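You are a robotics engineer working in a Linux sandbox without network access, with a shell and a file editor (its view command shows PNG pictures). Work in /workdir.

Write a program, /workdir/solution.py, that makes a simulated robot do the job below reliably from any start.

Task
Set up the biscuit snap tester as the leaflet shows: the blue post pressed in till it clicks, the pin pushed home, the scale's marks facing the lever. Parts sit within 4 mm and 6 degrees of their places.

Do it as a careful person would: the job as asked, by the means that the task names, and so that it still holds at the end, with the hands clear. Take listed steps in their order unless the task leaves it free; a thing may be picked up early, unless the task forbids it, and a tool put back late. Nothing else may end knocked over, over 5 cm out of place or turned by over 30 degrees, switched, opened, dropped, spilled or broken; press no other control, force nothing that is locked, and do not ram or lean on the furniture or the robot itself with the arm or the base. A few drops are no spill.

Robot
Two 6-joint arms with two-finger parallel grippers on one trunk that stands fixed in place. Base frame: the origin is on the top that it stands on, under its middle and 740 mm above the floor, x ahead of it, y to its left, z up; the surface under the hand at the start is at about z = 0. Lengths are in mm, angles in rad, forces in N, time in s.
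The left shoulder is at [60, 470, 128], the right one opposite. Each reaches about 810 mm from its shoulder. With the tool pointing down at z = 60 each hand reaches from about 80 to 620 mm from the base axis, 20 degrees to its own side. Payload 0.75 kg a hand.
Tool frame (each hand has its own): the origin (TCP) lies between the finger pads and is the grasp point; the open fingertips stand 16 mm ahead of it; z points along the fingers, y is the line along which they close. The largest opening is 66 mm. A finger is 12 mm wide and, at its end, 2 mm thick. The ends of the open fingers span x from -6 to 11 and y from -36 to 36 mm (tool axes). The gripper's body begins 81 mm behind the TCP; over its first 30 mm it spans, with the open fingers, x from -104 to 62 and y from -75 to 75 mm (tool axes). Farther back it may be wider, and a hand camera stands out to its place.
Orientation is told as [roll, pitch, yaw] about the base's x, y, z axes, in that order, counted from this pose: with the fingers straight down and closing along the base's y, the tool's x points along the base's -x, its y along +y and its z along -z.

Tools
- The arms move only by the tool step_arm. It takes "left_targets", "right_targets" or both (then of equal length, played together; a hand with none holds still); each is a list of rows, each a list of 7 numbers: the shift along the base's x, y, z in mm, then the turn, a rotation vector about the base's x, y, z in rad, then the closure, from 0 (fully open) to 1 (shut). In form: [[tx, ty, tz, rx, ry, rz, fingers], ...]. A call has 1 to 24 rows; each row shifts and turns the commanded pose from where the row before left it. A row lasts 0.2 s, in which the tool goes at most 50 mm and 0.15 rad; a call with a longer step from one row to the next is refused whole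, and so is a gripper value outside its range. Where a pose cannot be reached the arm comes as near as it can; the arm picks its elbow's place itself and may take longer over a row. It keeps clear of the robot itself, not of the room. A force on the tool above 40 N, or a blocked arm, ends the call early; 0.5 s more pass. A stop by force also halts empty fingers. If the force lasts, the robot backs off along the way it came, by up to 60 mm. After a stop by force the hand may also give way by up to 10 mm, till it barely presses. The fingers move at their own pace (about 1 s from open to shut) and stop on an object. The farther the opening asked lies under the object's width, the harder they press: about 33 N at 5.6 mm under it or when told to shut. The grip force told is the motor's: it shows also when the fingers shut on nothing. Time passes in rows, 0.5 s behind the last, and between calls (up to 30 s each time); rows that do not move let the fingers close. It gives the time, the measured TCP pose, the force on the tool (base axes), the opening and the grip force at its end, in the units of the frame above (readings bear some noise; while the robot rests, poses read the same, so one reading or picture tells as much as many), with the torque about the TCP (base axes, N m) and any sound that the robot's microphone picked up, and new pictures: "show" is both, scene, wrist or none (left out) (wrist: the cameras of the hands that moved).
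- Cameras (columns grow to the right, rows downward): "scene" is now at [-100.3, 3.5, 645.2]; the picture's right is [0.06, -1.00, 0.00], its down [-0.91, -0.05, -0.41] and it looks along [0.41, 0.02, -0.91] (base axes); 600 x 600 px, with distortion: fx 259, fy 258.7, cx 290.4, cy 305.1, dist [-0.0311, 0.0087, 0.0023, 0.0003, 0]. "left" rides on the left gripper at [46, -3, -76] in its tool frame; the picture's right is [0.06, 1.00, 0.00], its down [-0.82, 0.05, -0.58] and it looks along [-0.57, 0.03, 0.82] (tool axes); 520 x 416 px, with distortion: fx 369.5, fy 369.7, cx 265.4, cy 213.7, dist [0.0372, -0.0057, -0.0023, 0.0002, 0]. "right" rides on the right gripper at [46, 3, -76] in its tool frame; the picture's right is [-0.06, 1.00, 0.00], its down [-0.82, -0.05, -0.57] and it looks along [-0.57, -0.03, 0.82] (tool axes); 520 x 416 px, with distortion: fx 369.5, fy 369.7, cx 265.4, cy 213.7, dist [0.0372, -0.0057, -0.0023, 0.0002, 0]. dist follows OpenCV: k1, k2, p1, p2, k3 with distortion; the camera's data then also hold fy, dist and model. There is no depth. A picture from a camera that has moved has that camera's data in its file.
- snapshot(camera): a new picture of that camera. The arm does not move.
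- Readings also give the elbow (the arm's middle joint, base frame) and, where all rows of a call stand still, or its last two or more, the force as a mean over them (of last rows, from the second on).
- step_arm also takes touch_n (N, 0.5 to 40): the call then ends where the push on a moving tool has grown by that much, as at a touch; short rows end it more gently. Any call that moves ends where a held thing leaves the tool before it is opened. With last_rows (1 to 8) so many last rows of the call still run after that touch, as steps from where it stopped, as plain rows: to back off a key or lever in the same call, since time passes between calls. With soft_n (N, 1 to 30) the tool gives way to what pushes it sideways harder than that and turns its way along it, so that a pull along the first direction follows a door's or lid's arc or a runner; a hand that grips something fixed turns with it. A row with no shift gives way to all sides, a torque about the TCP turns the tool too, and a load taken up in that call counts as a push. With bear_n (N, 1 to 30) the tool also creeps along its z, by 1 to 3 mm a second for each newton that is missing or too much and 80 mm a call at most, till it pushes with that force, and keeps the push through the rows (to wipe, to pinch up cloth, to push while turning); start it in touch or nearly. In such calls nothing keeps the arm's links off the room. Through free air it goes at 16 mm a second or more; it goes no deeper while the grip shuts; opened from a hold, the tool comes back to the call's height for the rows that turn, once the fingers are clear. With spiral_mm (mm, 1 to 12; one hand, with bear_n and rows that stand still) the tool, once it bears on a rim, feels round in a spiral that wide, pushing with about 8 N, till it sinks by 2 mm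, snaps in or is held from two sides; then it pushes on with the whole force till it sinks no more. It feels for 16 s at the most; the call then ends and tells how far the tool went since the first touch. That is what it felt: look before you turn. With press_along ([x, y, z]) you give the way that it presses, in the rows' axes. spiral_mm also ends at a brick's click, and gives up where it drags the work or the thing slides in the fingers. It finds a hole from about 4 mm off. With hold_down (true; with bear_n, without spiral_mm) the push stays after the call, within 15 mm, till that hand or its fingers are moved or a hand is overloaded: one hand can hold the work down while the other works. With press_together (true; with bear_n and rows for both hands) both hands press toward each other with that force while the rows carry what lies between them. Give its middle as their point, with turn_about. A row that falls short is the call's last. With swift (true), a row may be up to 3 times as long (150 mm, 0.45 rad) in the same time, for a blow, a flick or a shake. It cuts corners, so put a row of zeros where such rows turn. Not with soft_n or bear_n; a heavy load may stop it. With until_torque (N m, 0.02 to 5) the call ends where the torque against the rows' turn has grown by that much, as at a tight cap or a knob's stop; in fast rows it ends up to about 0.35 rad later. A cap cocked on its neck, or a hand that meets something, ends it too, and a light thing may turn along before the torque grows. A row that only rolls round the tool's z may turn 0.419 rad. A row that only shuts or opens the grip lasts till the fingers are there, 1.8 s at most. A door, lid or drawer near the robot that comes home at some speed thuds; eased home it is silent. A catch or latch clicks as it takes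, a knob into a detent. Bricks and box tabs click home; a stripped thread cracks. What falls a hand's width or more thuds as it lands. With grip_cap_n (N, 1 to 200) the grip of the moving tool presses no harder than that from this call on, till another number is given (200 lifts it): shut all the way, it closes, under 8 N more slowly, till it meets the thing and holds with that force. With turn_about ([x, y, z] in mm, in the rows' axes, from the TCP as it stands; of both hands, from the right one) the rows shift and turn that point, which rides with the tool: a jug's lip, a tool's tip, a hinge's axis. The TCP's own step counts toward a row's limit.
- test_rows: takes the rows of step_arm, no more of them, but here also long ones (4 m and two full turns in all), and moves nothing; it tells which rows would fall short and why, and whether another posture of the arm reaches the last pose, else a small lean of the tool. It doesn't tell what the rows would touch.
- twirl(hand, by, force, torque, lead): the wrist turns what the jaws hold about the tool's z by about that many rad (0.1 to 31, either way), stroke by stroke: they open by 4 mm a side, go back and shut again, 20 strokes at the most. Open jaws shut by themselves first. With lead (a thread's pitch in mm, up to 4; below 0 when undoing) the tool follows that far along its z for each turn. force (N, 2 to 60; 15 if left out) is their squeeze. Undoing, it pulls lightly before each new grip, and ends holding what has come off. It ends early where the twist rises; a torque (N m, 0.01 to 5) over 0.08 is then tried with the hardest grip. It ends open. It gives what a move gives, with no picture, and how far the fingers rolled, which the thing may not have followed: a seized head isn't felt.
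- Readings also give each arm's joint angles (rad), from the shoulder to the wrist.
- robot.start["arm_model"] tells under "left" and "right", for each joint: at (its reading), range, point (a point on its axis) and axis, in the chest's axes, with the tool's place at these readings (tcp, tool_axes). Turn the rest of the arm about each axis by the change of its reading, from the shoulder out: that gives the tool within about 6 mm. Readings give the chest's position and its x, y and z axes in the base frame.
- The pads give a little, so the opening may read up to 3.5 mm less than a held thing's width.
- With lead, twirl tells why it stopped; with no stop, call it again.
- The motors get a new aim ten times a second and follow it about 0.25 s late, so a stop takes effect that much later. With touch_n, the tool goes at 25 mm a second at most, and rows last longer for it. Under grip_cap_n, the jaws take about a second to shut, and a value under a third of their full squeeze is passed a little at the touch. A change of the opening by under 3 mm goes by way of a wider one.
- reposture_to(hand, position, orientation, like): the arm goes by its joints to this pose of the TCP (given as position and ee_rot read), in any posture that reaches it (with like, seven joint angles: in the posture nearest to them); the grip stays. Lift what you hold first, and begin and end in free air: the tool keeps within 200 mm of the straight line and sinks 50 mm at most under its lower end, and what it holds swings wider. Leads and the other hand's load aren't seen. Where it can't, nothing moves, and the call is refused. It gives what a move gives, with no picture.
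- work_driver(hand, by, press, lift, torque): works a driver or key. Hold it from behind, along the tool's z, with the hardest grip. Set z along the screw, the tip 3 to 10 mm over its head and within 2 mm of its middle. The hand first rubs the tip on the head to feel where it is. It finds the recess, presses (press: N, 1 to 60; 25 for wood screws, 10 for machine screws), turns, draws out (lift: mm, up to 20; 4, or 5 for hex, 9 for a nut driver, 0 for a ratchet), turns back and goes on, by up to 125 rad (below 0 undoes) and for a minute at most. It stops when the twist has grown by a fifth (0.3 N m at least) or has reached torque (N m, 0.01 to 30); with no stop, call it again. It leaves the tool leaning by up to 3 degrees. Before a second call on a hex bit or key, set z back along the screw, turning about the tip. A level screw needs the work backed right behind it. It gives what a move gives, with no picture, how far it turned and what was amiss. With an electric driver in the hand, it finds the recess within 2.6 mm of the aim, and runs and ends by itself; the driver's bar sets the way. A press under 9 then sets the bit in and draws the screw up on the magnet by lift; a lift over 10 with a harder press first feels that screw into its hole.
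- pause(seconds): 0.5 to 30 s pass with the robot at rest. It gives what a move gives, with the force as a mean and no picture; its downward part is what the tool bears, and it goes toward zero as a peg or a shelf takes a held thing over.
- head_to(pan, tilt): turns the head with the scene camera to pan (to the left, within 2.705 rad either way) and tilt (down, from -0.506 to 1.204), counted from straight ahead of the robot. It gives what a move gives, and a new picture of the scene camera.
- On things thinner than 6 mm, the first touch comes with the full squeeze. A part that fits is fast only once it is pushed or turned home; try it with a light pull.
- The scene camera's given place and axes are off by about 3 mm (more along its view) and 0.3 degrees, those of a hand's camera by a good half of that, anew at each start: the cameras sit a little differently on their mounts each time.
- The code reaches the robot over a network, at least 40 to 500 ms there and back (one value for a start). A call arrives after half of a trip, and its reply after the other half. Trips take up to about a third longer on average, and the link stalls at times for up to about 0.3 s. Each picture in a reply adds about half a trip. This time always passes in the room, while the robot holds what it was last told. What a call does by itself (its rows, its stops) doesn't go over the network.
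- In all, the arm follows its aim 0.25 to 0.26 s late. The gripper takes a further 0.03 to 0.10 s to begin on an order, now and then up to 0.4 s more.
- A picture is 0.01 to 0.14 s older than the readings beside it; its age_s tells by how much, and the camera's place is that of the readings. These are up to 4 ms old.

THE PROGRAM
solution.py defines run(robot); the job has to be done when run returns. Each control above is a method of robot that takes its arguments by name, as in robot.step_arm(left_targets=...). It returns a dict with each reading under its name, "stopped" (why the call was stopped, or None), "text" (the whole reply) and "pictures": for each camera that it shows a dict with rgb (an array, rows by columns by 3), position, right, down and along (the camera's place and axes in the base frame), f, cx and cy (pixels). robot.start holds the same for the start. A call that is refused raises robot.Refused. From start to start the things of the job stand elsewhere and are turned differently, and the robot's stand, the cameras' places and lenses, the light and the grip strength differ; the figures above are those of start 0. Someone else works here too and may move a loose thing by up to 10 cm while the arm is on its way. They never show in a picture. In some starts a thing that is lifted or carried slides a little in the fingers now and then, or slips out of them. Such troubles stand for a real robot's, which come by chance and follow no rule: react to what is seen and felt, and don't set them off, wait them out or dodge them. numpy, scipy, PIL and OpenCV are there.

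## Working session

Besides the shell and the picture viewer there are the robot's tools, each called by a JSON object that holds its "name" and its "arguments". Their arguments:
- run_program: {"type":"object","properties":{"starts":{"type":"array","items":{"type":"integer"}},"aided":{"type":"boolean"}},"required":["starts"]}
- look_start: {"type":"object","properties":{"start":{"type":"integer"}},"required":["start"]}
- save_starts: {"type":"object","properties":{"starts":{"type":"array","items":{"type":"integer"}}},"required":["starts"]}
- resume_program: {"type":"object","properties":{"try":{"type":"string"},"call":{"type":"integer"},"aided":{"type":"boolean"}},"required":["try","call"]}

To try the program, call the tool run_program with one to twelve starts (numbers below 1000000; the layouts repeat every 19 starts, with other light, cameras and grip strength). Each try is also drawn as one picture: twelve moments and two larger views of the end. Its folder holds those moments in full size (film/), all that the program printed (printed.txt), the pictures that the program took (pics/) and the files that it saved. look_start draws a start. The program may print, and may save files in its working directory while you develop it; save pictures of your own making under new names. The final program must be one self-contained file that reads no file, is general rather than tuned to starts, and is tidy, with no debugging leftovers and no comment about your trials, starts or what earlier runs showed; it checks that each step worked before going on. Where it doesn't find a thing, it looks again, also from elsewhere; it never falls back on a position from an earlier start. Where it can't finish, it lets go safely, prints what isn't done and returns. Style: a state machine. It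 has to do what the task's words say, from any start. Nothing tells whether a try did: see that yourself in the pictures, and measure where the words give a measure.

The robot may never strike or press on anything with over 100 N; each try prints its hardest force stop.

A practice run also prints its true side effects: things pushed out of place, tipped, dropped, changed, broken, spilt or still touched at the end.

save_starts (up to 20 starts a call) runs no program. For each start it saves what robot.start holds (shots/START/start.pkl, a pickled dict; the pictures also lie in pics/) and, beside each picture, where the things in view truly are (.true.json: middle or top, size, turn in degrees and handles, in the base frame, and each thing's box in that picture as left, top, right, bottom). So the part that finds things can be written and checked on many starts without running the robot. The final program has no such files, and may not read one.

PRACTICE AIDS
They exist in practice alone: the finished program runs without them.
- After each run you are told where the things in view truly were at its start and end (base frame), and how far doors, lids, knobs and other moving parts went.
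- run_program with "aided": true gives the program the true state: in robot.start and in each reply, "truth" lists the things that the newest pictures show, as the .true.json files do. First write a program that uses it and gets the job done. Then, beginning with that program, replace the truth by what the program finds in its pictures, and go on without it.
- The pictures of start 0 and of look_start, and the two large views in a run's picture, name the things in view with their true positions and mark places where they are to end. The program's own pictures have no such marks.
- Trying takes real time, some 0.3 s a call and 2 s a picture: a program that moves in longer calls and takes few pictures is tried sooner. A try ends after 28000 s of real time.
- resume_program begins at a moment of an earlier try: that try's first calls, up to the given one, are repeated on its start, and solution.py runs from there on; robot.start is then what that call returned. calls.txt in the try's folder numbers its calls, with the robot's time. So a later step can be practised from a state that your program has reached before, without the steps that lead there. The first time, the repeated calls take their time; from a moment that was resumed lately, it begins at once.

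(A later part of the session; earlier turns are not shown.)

```bash
cd /workdir && cat src/10_math.py src/15_kinematics.py src/20_shapes.py
```

```text
"""Sets up the biscuit snap tester, part by part, in the leaflet's order.

Edge models of the parts are laid onto the camera pictures. One Kalman filter holds where the things are and how far
the arms' readings are off. The state machine at the end (Job) fetches, seats and checks each part.
"""
from copy import copy
from dataclasses import dataclass
from enum import Enum, auto
from functools import cache
from itertools import product

import cv2
import numpy as np
from scipy.spatial.transform import Rotation

X, Y, Z = np.eye(3)
DEG = np.pi / 180
DOWN = np.diag([-1.0, 1.0, -1.0])


# ---------------------------------------------------------------- poses (4 x 4, mm and rad)

def rot(vector):
    return cv2.Rodrigues(np.array(vector, float))[0]


def rotvec(matrix):
    return Rotation.from_matrix(matrix).as_rotvec()


def pose(position=(0, 0, 0), axes=np.eye(3)):
    T = np.eye(4)
    T[:3, :3], T[:3, 3] = axes, position
    return T


def turn(vector):
    return pose(axes=rot(vector))


def skew(vector):
    return np.cross(np.eye(3), vector)


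def inv(T):
    return np.linalg.inv(T)


def carry(T, points):
    """Points taken from the frame T into its parent frame."""
    return np.asarray(points) @ T[:3, :3].T + T[:3, 3]


def nudge(T, step):
    """T shifted by step[:3] and turned about its own origin by step[3:], in the parent's axes."""
    return pose(T[:3, 3] + step[:3], rot(step[3:]) @ T[:3, :3])


def offset(T, origin):
    """The step that nudges origin to T."""
    return np.r_[T[:3, 3] - origin[:3, 3], rotvec(T[:3, :3] @ origin[:3, :3].T)]


def norm(vectors):
    return np.linalg.norm(vectors, axis=-1)


def unit(vectors):
    return vectors / np.maximum(norm(vectors), 1e-9)[..., None]


def ramp(value, low, high):
    return np.clip((value - low) / (high - low), 0, 1)


def spread(shift, angle):
    """Covariance of a pose from its deviations in mm and degrees."""
    return np.diag(np.r_[np.ones(3) * shift, np.ones(3) * angle * DEG] ** 2)


# ---------------------------------------------------------------- arm geometry

class Chain:
    """An arm's six joints: waist, shoulder, elbow, forearm roll, wrist pitch, wrist roll."""

    CRANK, UPPER, FORE, HAND, REACH = 59.5, 300.0, 300.0, 200.0, 595.0
    AXES = (Z, Y, Y, Z, Y, Z)
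    LOW = np.array([-2.2, -1.6, 0.1, -2.2, 0.25, -2.9])
    HIGH = np.array([2.2, 1.17, 2.9, 2.2, 2.12, 2.9])
    SPARE = np.array([0.1, 0.03, 0.1, 0.1, 0.06, 0.13])

    def __init__(self, shoulder):
        self.shoulder = np.array(shoulder, float)
        self.links = [pose(shift) for shift in
                      (self.shoulder, 0 * Z, (self.CRANK, 0, self.UPPER), self.FORE * Z, 0 * Z, 0 * Z, self.HAND * Z)]

    def frames(self, q, links):
        """The frame behind each joint, then the tool's."""
        frames = [np.eye(4)]
        for link, axis, angle in zip(links, self.AXES, q):
            frames.append(frames[-1] @ link @ turn(axis * angle))
        return frames[1:] + [frames[-1] @ links[-1]]

    def tool(self, q):
        return self.frames(q, self.links)[-1]

    def wrist(self, T):
        return T[..., :3, 3] - self.HAND * T[..., :3, 2] - self.shoulder

    def joints(self, T):
        """Joint angles for one tool pose or an array of them."""
        x, y, z = np.moveaxis(self.wrist(T), -1, 0)
        upper, crank = np.hypot(self.CRANK, self.UPPER), np.arctan2(self.CRANK, self.UPPER)
        bend = np.arccos(np.clip((x * x + y * y + z * z - upper ** 2 - self.FORE ** 2) / (2 * upper * self.FORE), -1, 1))
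        rise = np.arctan2(np.hypot(x, y), z) - np.arctan2(self.FORE * np.sin(bend), upper + self.FORE * np.cos(bend))
        waist, slope = np.arctan2(y, x), rise + bend
        across = np.stack([-np.sin(waist), np.cos(waist), 0 * waist], -1)
        along = np.stack([np.cos(waist) * np.sin(slope), np.sin(waist) * np.sin(slope), np.cos(slope)], -1)
        M = np.stack([np.cross(across, along), across, along], -2) @ T[..., :3, :3]
        return np.stack([waist, rise - crank, bend + crank, np.arctan2(M[..., 1, 2], M[..., 0, 2]),
                         np.arccos(np.clip(M[..., 2, 2], -1, 1)), np.arctan2(M[..., 2, 1], -M[..., 2, 0])], -1)

    def strain(self, T):
        """A cost that grows near the ends of the arm's reach and is infinite beyond them."""
        q, reach = self.joints(T), norm(self.wrist(T))
        room = np.minimum(q - self.LOW, self.HIGH - q).min(-1)
        cost = 2 * ramp(reach, 540, self.REACH) ** 2 + ramp(reach, 260, 180) + ramp(room, 0.2, 0)
        return np.where((room > 0) & (reach < self.REACH), cost, np.inf)

    def nearest(self, T):
        """Joint angles that come as near to a tool pose as the arm can."""
        wrist = self.wrist(T)
        beyond = unit(wrist) * max(norm(wrist) - self.REACH - 4, 0)
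        return np.clip(self.joints(pose(-beyond) @ T), self.LOW - self.SPARE, self.HIGH + self.SPARE)


# ---------------------------------------------------------------- shapes

class Block:
    """A box; with an axis, the cylinder that fills it. A hollow one is cut out of the others."""

    def __init__(self, xs, ys, zs, axis=None, fillet=0.0, hollow=False, colour=None, corner=None):
        self.low, self.high = np.array([s if np.ndim(s) else (-s / 2, s / 2) for s in (xs, ys, zs)], float).T
        self.middle, self.half = (self.low + self.high) / 2, (self.high - self.low) / 2
        self.axis, self.fillet, self.hollow, self.colour = axis, fillet, hollow, colour
        self.corner = fillet if corner is None else corner

    def distance(self, points):
        d = np.abs(points - self.middle)
        if self.axis is None:
            d = d - self.half
        else:
            a, b, c = np.roll([0, 1, 2], -self.axis)
            d = np.stack([d[..., a] - self.half[a], np.hypot(d[..., b], d[..., c]) - self.half[b]], -1)
        return norm(np.maximum(d, 0)) + np.minimum(d.max(-1), 0)

    def span(self, eye, rays, grow):
        """Where the rays eye + t * ray, t from 0 to 1, enter and leave the block."""
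        half, eye = np.maximum(self.half + grow, 0.01), eye - self.middle
        rays = np.where(np.abs(rays) < 1e-9, 1e-9, rays)
        t0, t1 = (-half - eye) / rays, (half - eye) / rays
        enter, leave = np.minimum(t0, t1).max(1), np.maximum(t0, t1).min(1)
        if self.axis is not None:
            flat = np.arange(3) != self.axis
            a, b = (rays[:, flat] ** 2).sum(1), rays[:, flat] @ eye[flat]
            root = np.sqrt(np.maximum(b * b - a * (eye[flat] @ eye[flat] - half[flat][0] ** 2), 0))
            enter, leave = np.maximum(enter, (-b - root) / a), np.minimum(leave, (root - b) / a)
        return np.maximum(enter, 0), np.minimum(leave, 1)

    def rims(self, pitch):
        """Points on the edges, each with the normals of its two faces and its fillet."""
        axes = np.eye(3)
        if self.axis is not None:
            a, b, c = np.roll([0, 1, 2], -self.axis)
            for end in (axes[a], -axes[a]):
                for angle in np.linspace(0, 2 * np.pi, max(24, int(6.3 * self.half[b] / pitch)), endpoint=False):
                    out = np.cos(angle) * axes[b] + np.sin(angle) * axes[c]
                    yield self.middle + (out + end) * self.half, out, end, self.fillet
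            return
        for a, b, c in ((0, 1, 2), (1, 2, 0), (2, 0, 1)):
            length = max(self.half[a] - max(0.8, self.fillet if a == 2 else self.corner), 0)
            for u in (axes[b], -axes[b]):
                for w in (axes[c], -axes[c]):
                    for along in np.linspace(-length, length, max(2, int(2 * self.half[a] / pitch + 0.4))):
                        yield (self.middle + along * axes[a] + (u + w) * self.half, u, w,
                               self.corner if a == 2 else self.fillet)


class Wedge:
    """A box that tapers along z: two sections, each given as (z, xs, ys)."""

    axis, hollow = None, False

    def __init__(self, first, second, colour=None):
        self.colour = colour
        self.corners = np.array([[(xs[i], ys[j], z) for i, j in ((0, 0), (1, 0), (1, 1), (0, 1))]
                                 for z, xs, ys in (first, second)], float)
        a, b = self.corners
        self.low, self.high = self.corners.min((0, 1)), self.corners.max((0, 1))
        self.normals = np.r_[unit(np.cross(np.roll(a, -1, 0) - a, b - a)), [-Z, Z]]
        self.levels = (self.normals * np.r_[a, a[:1], b[:1]]).sum(1)

    def distance(self, points):
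        beyond = norm(np.maximum(np.maximum(self.low - points, points - self.high), 0))
        faces = (points @ self.normals.T - self.levels).max(-1)
        return np.where(beyond > 0, np.maximum(faces, beyond), faces)

    def span(self, eye, rays, grow):
        rate = rays @ self.normals.T
        t = (self.levels + grow - self.normals @ eye) / np.where(np.abs(rate) < 1e-9, 1e-9, rate)
        return np.where(rate <= -1e-9, t, 0).max(1).clip(0), np.where(rate > -1e-9, t, 1).min(1).clip(None, 1)

    def rims(self, pitch):
        (a, b), n = self.corners, self.normals
        for i in range(4):
            for start, end, u, w in ((a[i], b[i], n[(i - 1) % 4], n[i]), (a[i], a[(i + 1) % 4], n[i], n[4]),
                                     (b[i], b[(i + 1) % 4], n[i], n[5])):
                for point in np.linspace(start, end, int(norm(end - start) / pitch) + 2)[1:-1]:
                    yield point, u, w, 0.0


class Shape:
    """A thing made of blocks, with the edges that a camera can see of it."""

    PITCH = 1.5

    def __init__(self, colour, *blocks):
        self.colour = colour
        self.solids = [b for b in blocks if not b.hollow]
        self.hollows = [b for b in blocks if b.hollow]
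        self.low = np.min([b.low for b in self.solids], 0)
        self.high = np.max([b.high for b in self.solids], 0)
        self.middle, self.radius = (self.low + self.high) / 2, norm(self.high - self.low) / 2
        rims = [rim + (b.colour or colour,) for b in blocks for rim in b.rims(self.PITCH)]
        point, u, w, fillet, colours = (np.array(column) for column in zip(*rims))
        signs = np.array([(1, 1), (1, -1), (-1, 1), (-1, -1)])
        filled = np.stack([self.holds(point + 0.2 * (a * u + b * w)) for a, b in signs], 1)
        keep = filled.sum(1) == 1
        sign = -signs[filled.argmax(1)]
        self.point, self.fillet, self.colours = point[keep], fillet[keep], colours[keep]
        self.u, self.w = (u * sign[:, :1])[keep], (w * sign[:, 1:])[keep]
        self.flanks = [b for b in self.solids if b.axis is not None]

    def distance(self, points):
        return np.min([b.distance(points) for b in self.solids], 0)

    def holds(self, points):
        inside = self.distance(points) < 0
        for block in self.hollows:
            inside &= block.distance(points) > 0
        return inside

    def hides(self, eye, points, grow):
        rays, hidden = points - eye, np.zeros(len(points), bool)
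        gaps = [b.span(eye, rays, 0.3 - min(grow, 0)) for b in self.hollows]
        for block in self.solids:
            enter, leave = block.span(eye, rays, min(grow, 0) if gaps else grow)
            depth = leave - enter
            for a, b in gaps:
                depth = depth - np.maximum(np.minimum(b, leave) - np.maximum(a, enter), 0)
            hidden |= depth > 1e-4
        return hidden

    def outline(self, eye):
        """Visible edge points with their tangents, outward normals, colours and whether they are contours."""
        sight = unit(eye - self.point)
        a, b = (self.u * sight).sum(1), (self.w * sight).sum(1)
        seen, contour = np.maximum(a, b) > 0.05, np.minimum(a, b) < 0.05
        out = unit(np.where(contour[:, None], np.abs(b)[:, None] * self.u + np.abs(a)[:, None] * self.w,
                            self.u + self.w))
        point = self.point + self.fillet[:, None] * (out - self.u - self.w)
        rows = [[v[seen] for v in (point, np.cross(self.u, self.w), out, self.colours, contour)]]
        for block in self.flanks:
            axis, radius = np.eye(3)[block.axis], block.half[block.axis - 1]
            toward = (eye - block.middle) * (1 - axis)
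            lean = min(radius / max(norm(toward), 1e-6), 1)
            along = np.arange(1 - block.half[block.axis], block.half[block.axis] - 0.9, self.PITCH)
            for side in (1, -1) if lean < 1 else ():
                out = lean * unit(toward) + side * np.sqrt(1 - lean ** 2) * np.cross(axis, unit(toward))
                rows.append([block.middle + radius * out + along[:, None] * axis]
                            + [np.repeat([v], len(along), 0) for v in (axis, out, block.colour or self.colour, True)])
        rows = [np.concatenate(column) for column in zip(*rows)]
        free = ~self.hides(eye, rows[0] + 0.9 * rows[2], -0.3)
        return [column[free] for column in rows]
```

```bash
cd /workdir && cat src/21_models.py src/22_parts.py
```

```text
def pocket(x, y, length, width):
    return Block((x - length / 2, x + length / 2), (y - width / 2, y + width / 2), (8, 20), hollow=True)


def prong(xs, ys, foot, top, chamfer):
    inset = [(a + chamfer + 0.05, b - chamfer - 0.05) for a, b in (xs, ys)]
    return Block(xs, ys, (foot, top - chamfer)), Wedge((top - chamfer, xs, ys), (top, *inset))


def fork(length, width, floor, top):
    xs = (-length / 2, length / 2)
    return (Block(length, width, (0, floor)), *prong(xs, (-width / 2, -6.8), floor, top, 1.9),
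            *prong(xs, (6.8, width / 2), floor, top, 1.9))


def disc(width, height):
    return Shape("brass", Block(width, width, (0, height), axis=2), Block(9.7, 9.7, (0, height), axis=2, hollow=True))


@cache
def fingers(width):
    near = width / 2
    return Shape("dark", *(Wedge((-60, (-14.5, 26.8), sorted((s * near, s * (near + 22.2)))),
                                 (16.3, (-1.6, 8.4), sorted((s * near, s * (near + 2))))) for s in (1, -1)))


SHAPES = {
    "base": Shape("white", Block(310, 120, (0, 20)), pocket(-115, 0, 27, 33), pocket(0, 0, 71, 39),
                  pocket(0, 31, 45, 13), pocket(0, -31, 45, 13), pocket(68, 0, 17, 29), pocket(118, 44, 45, 17)),
    "cup": Shape("white", Block(70, 38, (0, 28), fillet=1.2, corner=4),
                 Block(64, 32, (3, 28), hollow=True, fillet=1.2, corner=1.5)),
    "support": Shape("red", Block(44, 12, (0, 40)), *prong((-22, -15.7), (-6, 6), 40, 45, 1.4),
                     *prong((15.7, 22), (-6, 6), 40, 45, 1.4)),
    "guide": Shape("green", *fork(16, 28, 48.7, 85)),
    "pivot": Shape("blue", *fork(26, 32, 62.5, 87), Block(8.9, 32, (67.55, 76.45), axis=1, hollow=True)),
    "scale": Shape("white", Block(44, 16, (0, 21), fillet=0.3), Block(44, 6, (21, 100), fillet=0.8)),
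    "biscuit": Shape("wood", Block(29, 82, (0, 11), fillet=1.8, corner=2)),
    "rest": Shape("wood", Block(60, 100, (0, 3)), Block(16, 56, (3, 13))),
    "lever": Shape("metal", Block((-117.7, 119.5), 12, 18), Block((-139.5, -117.7), 26, 18, colour="dark"),
                   Block((119.5, 139.5), 20, 18), Wedge((-21, (8.5, 14.5), (-6, 6)), (-9, (3, 20), (-6, 6)), "dark"),
                   Block((125, 134), 9, 18, axis=2, hollow=True), Block((-108, -99), 12, 9, axis=1, hollow=True)),
    "pin": Shape("brass", Block(18, (-16, 0), 18, axis=1, fillet=1.2),
                 Block(7.8, (0, 38), 7.8, axis=1, fillet=2.7, colour="metal")),
    "holder": Shape("wood", Block(200, 120, (0, 18)), Block((41.5, 50.5), (-34.5, -25.5), (3, 18), axis=2, hollow=True),
                    Block((-81, -67), (21, 49), (18, 34)), Block((67, 81), (21, 49), (18, 34)),
                    Block((-75, -55), (-38, -8), (18, 30))),
    "carrier": Shape("dark", Block(52, 52, (12, 16), axis=2), Block(8, 8, (16, 60), axis=2, fillet=2.7, colour="metal"),
                     Block(8, 8, (0, 12), axis=2, colour="metal")),
    "large": disc(50, 12), "medium": disc(37, 11.8), "small": disc(28, 10.6),
    "leaflet": Shape("white", Wedge((0, (-210, 210), (-100, 97)), (265, (-210, 210), (34, 39)))),
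    "mast": Shape("metal", Block(112, 112, (0, 60), axis=2), Block(80, 80, (60, 115), axis=2),
                  Wedge((115, (-30, 22), (-22, 22)), (560, (-150, -100), (-18, 18)))),
    "stand": Shape("dark", Block((-200, 40), 204, (0, 20)), Block(210, 210, (0, 20), axis=2),
                   Block(150, 150, (20, 80), axis=2), Block(110, 110, (80, 160), axis=2)),
}


CRADLES = {"holder": {"lever": (3.5, 35, 43), "pin": (-65, -42, 34)}, "rest": {"biscuit": (0, 0, 13.3)}}
RED_BAND = np.array(list(product(range(-15, 16, 6), [-3], (30, 35, 40))))  # on the scale's marked side


def laden(cradle):
    """The shape of a cradle with its parts on it."""
    blocks = [Block(*zip(b.low + place, b.high + place), b.axis, colour=b.colour or SHAPES[part].colour)
              for part, place in CRADLES[cradle].items() for b in SHAPES[part].solids]
    return Shape(SHAPES[cradle].colour, *SHAPES[cradle].solids, *blocks)

# ---------------------------------------------------------------- how the parts are held and where they go

PAD_X, TIP_Z = 3.4, 16.3  # the fingers' middle line and their ends in the tool frame
LEANS = (-45, -35, -25, -15, -5, 5, 12, 19, 26, 33, 39, 45)


@dataclass
class Hold:
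    """A way to hold a part: the tool's pose in the part's frame, the width gripped, and how poor a hold it is."""

    T: np.ndarray
    width: float
    cost: float


def holds(width, point, depths, yaws=(0,), back=0.0, cost=0.0, leans=LEANS):
    """Holds whose fingers pass through a point, at every lean; a lean above zero lowers the camera."""
    return [Hold(pose(point, rot(Z * yaw * DEG) @ DOWN) @ pose(back * X, rot(-Y * lean * DEG))
                 @ pose((-PAD_X, 0, depth - TIP_Z)), width, cost + 0.08 * (max(depths) - depth))
            for yaw, lean, depth in product(yaws, leans, depths)]


def rightings(width, heights, depth, yaw=0):
    """Holds for a part that has fallen over."""
    return [hold for z in heights for hold in holds(width, (0, 0, z), (depth,), (yaw,), 0, 1.5, (-90, -45, 45, 90))]


def spins(axis, count):
    return np.array([turn(axis * 2 * np.pi * k / count) for k in range(count)])


@dataclass
class Kind:
    """A kind of part: the turns that leave it the same, and its holds."""

    twins: np.ndarray
    holds: list


KINDS = {
    "cup": Kind(spins(Z, 2), holds(38, (0, 0, 23), (6, 4), back=14)),
    "support": Kind(spins(Z, 2), holds(12, (0, 0, 35), (5,), back=6) + holds(44, (0, 0, 32), (10,), (90,), cost=0.4)),
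    "guide": Kind(spins(Z, 2), holds(28, (0, 0, 52), (16,)) + holds(16, (0, 0, 40), (12,), (90,), cost=0.2)
                  + rightings(28, (10, 25, 42), 2.5) + rightings(16, (10, 36), 7, 90)),
    "pivot": Kind(spins(Z, 2), holds(32, (0, 0, 52), (16,)) + holds(26, (0, 0, 50), (14,), (90,), cost=0.2)
                  + rightings(32, (10, 25, 45), 7) + rightings(26, (10, 45), 10, 90)),
    "biscuit": Kind(spins(Z, 2), holds(29, (0, 0, 5.5), (9, 3), (90,))),
    "lever": Kind(spins(Z, 1), holds(12, (-35, 0, 0), (11,), (0, 180))),
    "pin": Kind(spins(Y, 36), holds(18, (0, -10, 0), (5,), (90,))),
    "scale": Kind(spins(Z, 1), holds(6, (0, 0, 68), (16,), (0, 180), back=8)
                  + holds(44, (0, 0, 65), (16,), (90, 270), cost=0.4)),
    "carrier": Kind(spins(Z, 24), holds(8, (0, 0, 38), (14,))),
    "large": Kind(spins(Z, 24), holds(50, (0, 0, 6), (4.5, 3, 1.5))),
    "medium": Kind(spins(Z, 24), holds(37, (0, 0, 6), (4.5, 3, 1.5))),
    "small": Kind(spins(Z, 24), holds(28, (0, 0, 6), (4.5, 3, 1.5))),
}


@dataclass
class Step:
    """A step of the leaflet: a part, the thing that takes it, its seat there, and its way in from the first touch."""

    part: str
    host: str
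    seat: tuple
    depth: float
    way: tuple = (0, 0, -1)


STEPS = (
    Step("cup", "base", (0, 0, 8), 12),
    Step("support 1", "base", (0, 31, 8), 12),
    Step("support 2", "base", (0, -31, 8), 12),
    Step("guide", "base", (68, 0, 8), 12),
    Step("pivot", "base", (-115, 0, 8), 12),
    Step("biscuit", "base", (0, 0, 48), 5),
    Step("lever", "base", (-11.5, 0, 80), 24),
    Step("pin", "pivot", (0, -16, 72), 38, (0, 1, 0)),
    Step("scale", "base", (118, 44, 8), 12),
    Step("carrier", "lever", (129.5, 0, -3), 12),
    Step("large", "carrier", (0, 0, 16), 44),
    Step("medium", "carrier", (0, 0, 28), 32),
    Step("small", "carrier", (0, 0, 39.8), 20.2),
)


def kind_of(name):
    return name.split()[0]


@cache
def hand_balls(opening):
    """Balls (x, y, z, radius) in the tool frame that cover the fingers, the gripper, its camera and the wrist."""
    balls = [(*(a + (b - a) * share), 0.7 + 5 * share) for finger in fingers(opening).solids
             for b, a in zip(*finger.corners) for share in (0, 0.1, 0.2, 0.35, 0.5, 0.65, 0.8, 1)]
    balls += [(x, y, -88, 17) for x in (-12, 22) for y in range(-60, 61, 20)]
    balls += [(x, y, z, 17) for x in (-89, -68, -45) for y in (-12, 12) for z in (-98, -125)]
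    balls += [(50, y, z, 17) for y in (-10, 10) for z in (-86, -105)]
    return np.array(balls + [(0, 0, z, 38) for z in (-130, -165, -200)])


@cache
def part_balls(kind):
    points = SHAPES[kind].point
    _, first = np.unique(np.round(points / 7), axis=0, return_index=True)
    return np.c_[points[first], np.zeros(len(first))]


def resting(kind, *tilts):
    """The poses in which a part lies on the table when tilted by these rotation vectors (degrees)."""
    poses = [turn(np.array(tilt) * DEG) for tilt in tilts]
    return [pose(-Z * carry(T, SHAPES[kind].point)[:, 2].min()) @ T for T in poses]


RESTS = {
    "cup": resting("cup", 0 * X, 90 * X, 90 * Y),
    "support": resting("support", 0 * X, 90 * X, 90 * Y),
    "guide": resting("guide", 0 * X, 90 * Y, 90 * X),
    "pivot": resting("pivot", 0 * X, 90 * Y, 90 * X),
    "lever": resting("lever", -4.6 * Y),
    "pin": resting("pin", -7.5 * X, 90 * X),
    "scale": resting("scale", 0 * X, 93.6 * X, -93.6 * X),
    "carrier": resting("carrier", 0 * X, 28.6 * X, 116.6 * X),
}
RESTS.update({kind: [np.eye(4)] for kind in SHAPES if kind not in RESTS})


def headings(kind, rest, pitch):
    """A resting pose turned about the vertical in steps of pitch degrees, without repeats."""
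    twins = KINDS[kind].twins if kind in KINDS else spins(Z, 1)
    repeats = ((rest @ twins)[:, 2, :3] @ rest[2, :3] > 0.9999).sum()
    return [turn(Z * angle * DEG) @ rest for angle in np.arange(0, 359 / repeats if repeats < 5 else 1, pitch)]
```

```bash
cd /workdir && cat src/30_vision.py src/40_belief.py src/45_world.py
```

```text
# ---------------------------------------------------------------- pictures

class Picture:
    """A camera picture, freed of its colour cast, with the maps that the searches use."""

    # hue, its tolerance, the usual least saturation, the least of a pale face
    HUES = {"red": (2, 13, 0.36, 0.2), "green": (135, 55, 0.28, 0.1), "blue": (218, 25, 0.34, 0.14),
            "brass": (50, 18, 0.45, 0.3), "wood": (33, 15, 0.26, 0.22)}
    BINS = 8

    def __init__(self, data):
        rgb = np.asarray(data["rgb"], np.float32)[..., :3]
        few = rgb[::4, ::4].reshape(-1, 3)
        grey = few[(few.min(1) > 0.68 * few.max(1)) & (few.min(1) > 15) & (few.max(1) < 245)]
        cast = np.median(grey / grey.mean(1, keepdims=True), 0) if len(grey) > 200 else np.ones(3)
        self.rgb = cv2.GaussianBlur(rgb / cast.astype(np.float32), (0, 0), 0.6)
        self.size = np.array(rgb.shape[1::-1])
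        self.focal = np.array([data["f"], data.get("fy", data["f"])])
        self.centre = np.array([data["cx"], data["cy"]])
        self.lens = np.array(data.get("dist", np.zeros(5)), float)
        self.maps = {}

    def halved(self):
        half = copy(self)
        half.rgb, half.focal, half.centre, half.maps = cv2.pyrDown(self.rgb), self.focal / 2, self.centre / 2, {}
        half.size = np.array(half.rgb.shape[1::-1])
        return half

    def project(self, points):
        depth = np.maximum(points[..., 2], 1.0)
        x, y = np.clip(points[..., 0] / depth, -2, 2), np.clip(points[..., 1] / depth, -2, 2)
        k1, k2, p1, p2, k3 = self.lens
        r = x * x + y * y
        return np.stack([x * k + 2 * p1 * x * y + p2 * (r + 2 * x * x),
                         y * k + 2 * p2 * x * y + p1 * (r + 2 * y * y)], -1) * self.focal + self.centre

    def within(self, pixels, border=3):
        return np.all((pixels >= border) & (pixels < self.size - border), -1)

    def colour(self, name, pale=False):
        """How well each pixel suits a colour, from 0 to 1. Glossy faces that mirror something bright look pale."""
        if (name, pale) not in self.maps:
            hue, saturation, value = cv2.split(cv2.cvtColor(self.rgb + 3, cv2.COLOR_RGB2HSV))
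            if name in self.HUES:
                middle, width, least, palest = self.HUES[name]
                slack = 3 / (saturation + 0.01) if pale else 0
                fit = (ramp(np.abs((hue - middle + 180) % 360 - 180) - slack, 1.3 * width, 0.8 * width)
                       * ramp(saturation / (palest if pale else least), 0.65, 1.15))
            else:
                table = np.percentile(value[::4, ::4], 35)
                fit = {"white": ramp(saturation, 0.38, 0.25) * ramp(value, 0.9 * min(table, 60), 1.5 * min(table, 60)),
                       "dark": ramp(saturation, 0.38, 0.25) * ramp(value, 150, 100),
                       "metal": np.ones_like(value)}[name]
            self.maps[name, pale] = fit.astype(np.float32)
        return self.maps[name, pale]

    def edges(self):
        """For each direction, how near each pixel is to an edge with that normal."""
        if "edges" not in self.maps:
            gx, gy = (cv2.Sobel(self.rgb, cv2.CV_32F, *d, scale=1 / 8) for d in ((1, 0), (0, 1)))
            layers = np.stack([contrast(gx * np.cos(a) + gy * np.sin(a), self.rgb)
                               for a in np.arange(self.BINS, dtype=np.float32) * np.pi / self.BINS])
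            best = layers.max(0) + 1e-6
            layers = (best / (best + 0.04) * ramp(layers / best, 0.75, 0.93)).astype(np.float32)
            self.maps["edges"] = np.stack([cv2.GaussianBlur(cv2.dilate(v, np.ones((3, 3))), (0, 0), 1.2) for v in layers])
        return self.maps["edges"]


def contrast(slope, rgb):
    """Edge strength from a colour slope: relative to the brightness, with changes of hue counting more."""
    light = slope.mean(-1)
    tint = ((slope - light[..., None]) ** 2).sum(-1)
    return np.sqrt(light ** 2 + 2 * tint) / (rgb.mean(-1) + 25)


def sample(image, pixels):
    pixels = pixels.astype(np.float32)
    return cv2.remap(image, pixels[..., 0], pixels[..., 1], cv2.INTER_LINEAR, borderMode=cv2.BORDER_REPLICATE)


class Outline:
    """The edges of a shape at the pose T (camera frame) as they should show in a picture."""

    def __init__(self, picture, shape, T, screens=(), most=500):
        self.picture, self.T = picture, T
        rows = shape.outline(inv(T)[:3, 3])
        points = carry(T, rows[0])
        pixels = picture.project(points)
        along = picture.project(points + 0.1 * rows[1] @ T[:3, :3].T) - pixels
        length = norm(along) * 10 * shape.PITCH
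        keep = np.flatnonzero(picture.within(pixels) & (points[:, 2] > 20) & (length > 0.1))
        for screen, place, grow in screens:
            back = inv(place)
            keep = keep[~screen.hides(back[:3, 3], carry(back, points[keep]), grow)]
        self.share = len(keep) / max(len(points), 1)
        length = np.minimum(length[keep], 5)
        self.length = length.sum()
        step = max(self.length / most, 1.0)
        keep = keep[np.flatnonzero(np.diff(np.r_[0, np.cumsum(length) // step]))]
        self.weight = self.length / max(len(keep), 1)
        self.local, self.tangent, out, self.colours, self.contour = (column[keep] for column in rows)
        self.pixels, self.normal = pixels[keep], unit(along[keep, ::-1] * [1, -1])
        outward = picture.project(points[keep] + 0.1 * out @ T[:3, :3].T) - self.pixels
        self.normal *= np.where((outward * self.normal).sum(1) < 0, -1, 1)[:, None]

    def slopes(self, T):
        """How far each edge point lies along its normal at the pose T, and how that changes with T."""
        points = carry(T, self.local)
        moved = ((self.picture.project(points) - self.pixels) * self.normal).sum(1)
        n = self.normal * self.picture.focal / points[:, 2:]
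        n = np.c_[n, -(n * points[:, :2]).sum(1) / points[:, 2]]
        return moved, np.c_[n, np.cross(points - T[:3, 3], n)]

    def tint(self, pixels, pale):
        """How well the picture has each edge's own colour at these pixels (one row for each edge point)."""
        fit = np.ones(pixels.shape[:2], np.float32)
        for name in set(self.colours):
            rows = self.colours == name
            fit[rows] = sample(self.picture.colour(name, pale), pixels[rows])
        return fit

    def crossings(self, reach):
        """Edges of the picture along each normal: their distances and their credit."""
        steps = np.arange(-reach - 3, reach + 3.1, 0.5)
        line = self.pixels[:, None] + steps[:, None] * self.normal[:, None]
        side = (self.normal[:, ::-1] * [1, -1])[:, None] * min(self.weight / 2.5, 1.5)
        rgb = sum(sample(self.picture.rgb, line + k * side) for k in (-1, 0, 1)) / 3
        slope = rgb[:, 6:-4] - rgb[:, 4:-6]
        sharp = contrast(slope, np.zeros(3))
        before, here, after = sharp[:, :-2], sharp[:, 1:-1], sharp[:, 2:]
        peak = (here > before) & (here >= after)
        where = steps[6:-6] + 0.25 * peak * (after - before) / np.maximum(2 * here - before - after, 1e-9)
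        strength = contrast(slope, rgb[:, 5:-5])[:, 1:-1]
        inner, outer = self.tint(line[:, 2:-10], True), self.tint(line[:, 11:-1], False)
        vivid = (np.isin(self.colours, ("red", "green", "blue", "brass")) & self.contour)[:, None]
        credit = strength ** 2 / (strength ** 2 + 0.022 ** 2) * (0.15 + 0.85 * inner) * (1 - 0.5 * vivid * outer)
        return where, credit * peak

    def best_shift(self, axes, reach):
        """The shift in the plane of two axes (camera frame, mm) that lays the outline best on the edges, and its score."""
        picture, rows = self.picture, slice(None, None, max(len(self.pixels) // 100, 1))
        points, normal, colours = carry(self.T, self.local[rows]), self.normal[rows], self.colours[rows]
        pitch = 2 * points[:, 2].mean() / picture.focal[0]
        count = int(np.clip(reach / pitch, 3, 30))
        shifts = np.array(list(product(range(-count, count + 1), repeat=2))) @ axes * pitch
        at = picture.project((points[:, None] + shifts).astype(np.float32))
        layer = np.round(np.arctan2(normal[:, 1], normal[:, 0]) * picture.BINS / np.pi).astype(int) % picture.BINS
        u, v = np.clip(at + 0.5, 0, picture.size - 1).astype(int).transpose(2, 0, 1)
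        tint = np.ones(u.shape, np.float32)
        for name in set(colours):
            same = colours == name
            tint[same] = sample(picture.colour(name, True), at[same] - 1.5 * normal[same, None])
        score = np.where(picture.within(at, 0), picture.edges()[layer[:, None], v, u] * (0.2 + 0.8 * tint), 0.3)
        score = np.average(score, 0, np.where(self.contour[rows], 1, 0.5)) - 0.04 * (norm(shifts) / count / pitch) ** 2
        return shifts[score.argmax()], score.max()


class Match:
    """A shape laid onto a picture's edges, starting at T and held to a prior pose by its covariance."""

    SWELL = 0.3  # pixels by which blur may widen or narrow a whole contour

    def __init__(self, picture, shape, T, prior, cov, screens, widths=(3.0, 1.6, 0.9, 0.7)):
        self.T, self.score, self.length, self.share, self.surprise = T, 0.0, 0.0, 0.0, 0.0
        stiffness = np.linalg.inv(cov)
        for width in widths:
            outline = Outline(picture, shape, T, screens)
            if len(outline.pixels) < 12:
                return
            where, credit = outline.crossings(np.ceil(2.5 * width))
            trust = np.where(outline.contour, 1, 0.4) * outline.weight / 4
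            for _ in range(4):
                moved, J = outline.slopes(T)
                gap = where - moved[:, None]
                near = credit * np.exp(-0.5 * (gap / width) ** 2)
                vote = (near * credit) ** 2
                miss = (vote * gap).sum(1) / (vote.sum(1) + 1e-12)
                weight = trust * near.max(1) / (near.max(1) + 0.15) / max(width, 0.8) ** 2
                swell = weight * outline.contour
                shared = J.T @ swell / (swell.sum() + 1 / self.SWELL ** 2)
                self.information = J.T @ (J * weight[:, None]) - np.outer(shared, J.T @ swell)
                self.pull = J.T @ (weight * miss) - shared * (swell @ miss)
                step = np.linalg.solve(self.information + stiffness, self.pull - stiffness @ offset(T, prior))
                self.T, T = T, nudge(T, step)
        self.outline, self.miss, self.weight = outline, miss, weight
        self.hits = (credit * np.exp(-0.5 * (gap / 1.1) ** 2)).max(1)
        self.score, self.length, self.share = np.average(self.hits, weights=trust), outline.length, outline.share
        self.surprise = offset(self.T, prior) @ stiffness @ offset(self.T, prior)

    @property
    def merit(self):
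        return self.score - 0.003 * self.surprise


def match(picture, shape, prior, cov, screens=()):
    """The best match of a shape near a prior pose (camera frame), searched as widely as cov asks."""
    best = Match(picture, shape, prior, prior, cov, screens)
    outline = Outline(picture, shape, prior, screens)
    if len(outline.pixels) < 12:
        return best
    draws = np.random.default_rng(0).standard_normal((24, 6)) @ np.linalg.cholesky(cov).T
    moves = np.array([picture.project(carry(nudge(prior, d), outline.local)) - outline.pixels for d in draws])
    sway = np.sqrt((moves.mean(1) ** 2).sum(1).mean())
    warp = np.sqrt(((moves - moves.mean(1, keepdims=True)) ** 2).sum(2).mean())
    if sway + warp < 2.5:
        return best
    seeds = []
    for draw in [np.zeros(6)] + list(draws[:int(np.clip(4 * (warp - 1), 0, 24))]):
        T = nudge(prior, draw)
        middle, wanted = carry(T, outline.local.mean(0)), carry(prior, outline.local.mean(0))
        T[:3, 3] += wanted * middle[2] / wanted[2] - middle
        trial = Outline(picture, shape, T, screens, 200)
        if len(trial.pixels) >= 12:
            shift, score = trial.best_shift(np.array([X, Y]), 2.5 * sway * middle[2] / picture.focal[0])
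            seeds.append((score, pose(shift) @ T))
    seeds.sort(key=lambda seed: -seed[0])
    return max([best] + [Match(picture, shape, T, prior, cov, screens, (4.0, 2.5, 1.5, 0.9, 0.7)) for _, T in seeds[:4]],
               key=lambda m: m.merit)


def camera_pose(data):
    left, _, right = np.linalg.svd(np.array([data["right"], data["down"], data["along"]]).T)
    return pose(data["position"], left @ right)


# ---------------------------------------------------------------- what is known

class Belief:
    """The poses of a tree of named frames, with one joint covariance. The frame None is the robot's base frame."""

    def __init__(self):
        self.parent, self.local, self.drive, self.rows = {}, {}, {}, {}
        self.cov = np.zeros((0, 0))

    def put(self, name, parent, T, cov):
        """Sets a frame anew, forgetting what was known of it."""
        if name not in self.rows:
            self.rows[name] = slice(len(self.cov), len(self.cov) + 6)
            self.cov = np.pad(self.cov, (0, 6))
        rows = self.rows[name]
        self.cov[rows], self.cov[:, rows] = 0, 0
        self.cov[rows, rows] = cov
        self.parent[name], self.local[name], self.drive[name] = parent, T, np.eye(4)

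    def pose(self, name, frame=None):
        if frame is not None:
            return inv(self.pose(frame)) @ self.pose(name)
        return np.eye(4) if name is None else self.pose(self.parent[name]) @ self.local[name] @ self.drive[name]

    def slopes(self, name, frame):
        """How the pose of one frame in another changes with the errors of all frames."""
        H = np.zeros((6, len(self.cov)))
        point, back = self.pose(name)[:3, 3], self.pose(frame)[:3, :3].T
        for node, sign in ((name, 1), (frame, -1)):
            while node is not None:
                above = self.pose(self.parent[node])
                R, arm = back @ above[:3, :3], back @ ((above @ self.local[node])[:3, 3] - point)
                H[:, self.rows[node]] += sign * np.block([[R, skew(arm) @ R], [0 * R, R]])
                node = self.parent[node]
        return H

    def doubt(self, name, frame):
        H = self.slopes(name, frame)
        return H @ self.cov @ H.T

    def loosen(self, name, cov):
        self.cov[self.rows[name], self.rows[name]] += cov

    def fade(self, name, keep, cov):
        """Lets a passing error die away toward zero, with cov as its usual size."""
        rows = self.rows[name]
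        self.local[name] = nudge(np.eye(4), keep * offset(self.local[name], np.eye(4)))
        self.cov[rows] *= keep
        self.cov[:, rows] *= keep
        self.loosen(name, (1 - keep ** 2) * cov)

    def attach(self, name, parent):
        """Lets a frame ride on another from now on."""
        change = np.eye(len(self.cov))
        change[self.rows[name]] = self.slopes(name, parent)
        self.cov = change @ self.cov @ change.T
        self.local[name], self.parent[name] = self.pose(name, parent), parent

    def fuse(self, name, frame, seen, information, pull=0):
        """Takes in a measurement of one frame's pose in another."""
        start, step = dict(self.local), np.zeros(len(self.cov))
        for _ in range(3):
            H = self.slopes(name, frame)
            gain = self.cov @ H.T @ np.linalg.inv(np.eye(6) + information @ H @ self.cov @ H.T)
            step = gain @ (pull + information @ (offset(seen, self.pose(name, frame)) + H @ step))
            self.local = {node: nudge(start[node], step[rows]) for node, rows in self.rows.items()}
        self.cov = self.cov - gain @ information @ H @ self.cov
        self.cov = (self.cov + self.cov.T) / 2


class World(Belief):
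    """The belief, with the shapes of the things in it."""

    FLOORS = ("base", "holder", "rest")  # flat things that a part may come to lie on

    def __init__(self):
        super().__init__()
        self.missing = set()
        self.put("mast", None, np.eye(4), spread(0, 0))

    def things(self, skip=()):
        return [name for name in self.rows if kind_of(name) in SHAPES and name not in skip and name not in self.missing]

    def forget(self, name):
        self.missing.add(name)

    def stand(self, name, T, shift, angle):
        """Puts a thing on the table, known to within a shift (mm) and a turn (degrees)."""
        self.put(name, None, T, spread((shift, shift, 0.15), (0.1, 0.1, angle)))
        self.missing.discard(name)

    def floor(self, point):
        """The height of what a part would lie on at this place."""
        boards = [(SHAPES[name].solids[0], self.pose(name)) for name in self.things() if name in self.FLOORS]
        return max([0] + [board.high[2] for board, T in boards if board.distance(carry(inv(T), (*point[:2], 1))) < 0])

    def room(self, poses, balls, skip=(), enough=40.0):
        """For each pose, the least gap between the balls that ride on it and the things, up to enough."""
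        poses = np.asarray(poses)
        points = balls[:, :3] @ np.swapaxes(poses[..., :3, :3], -1, -2) + poses[..., None, :3, 3]
        radii = np.broadcast_to(balls[:, 3], points.shape[:-1])
        gaps = np.full(radii.shape, enough)
        for name in self.things(skip):
            shape, local = SHAPES[kind_of(name)], carry(inv(self.pose(name)), points)
            near = np.maximum(shape.low - local, local - shape.high).max(-1) < gaps + radii
            if near.any():
                gaps[near] = np.minimum(gaps[near], shape.distance(local[near]) - radii[near])
        return gaps.min(-1)


def lowest(poses, balls):
    """For each pose, the height over the table of the balls that ride on it."""
    return (poses[..., 2, :3] @ balls[:, :3].T - balls[:, 3]).min(-1) + poses[..., 2, 3]
```

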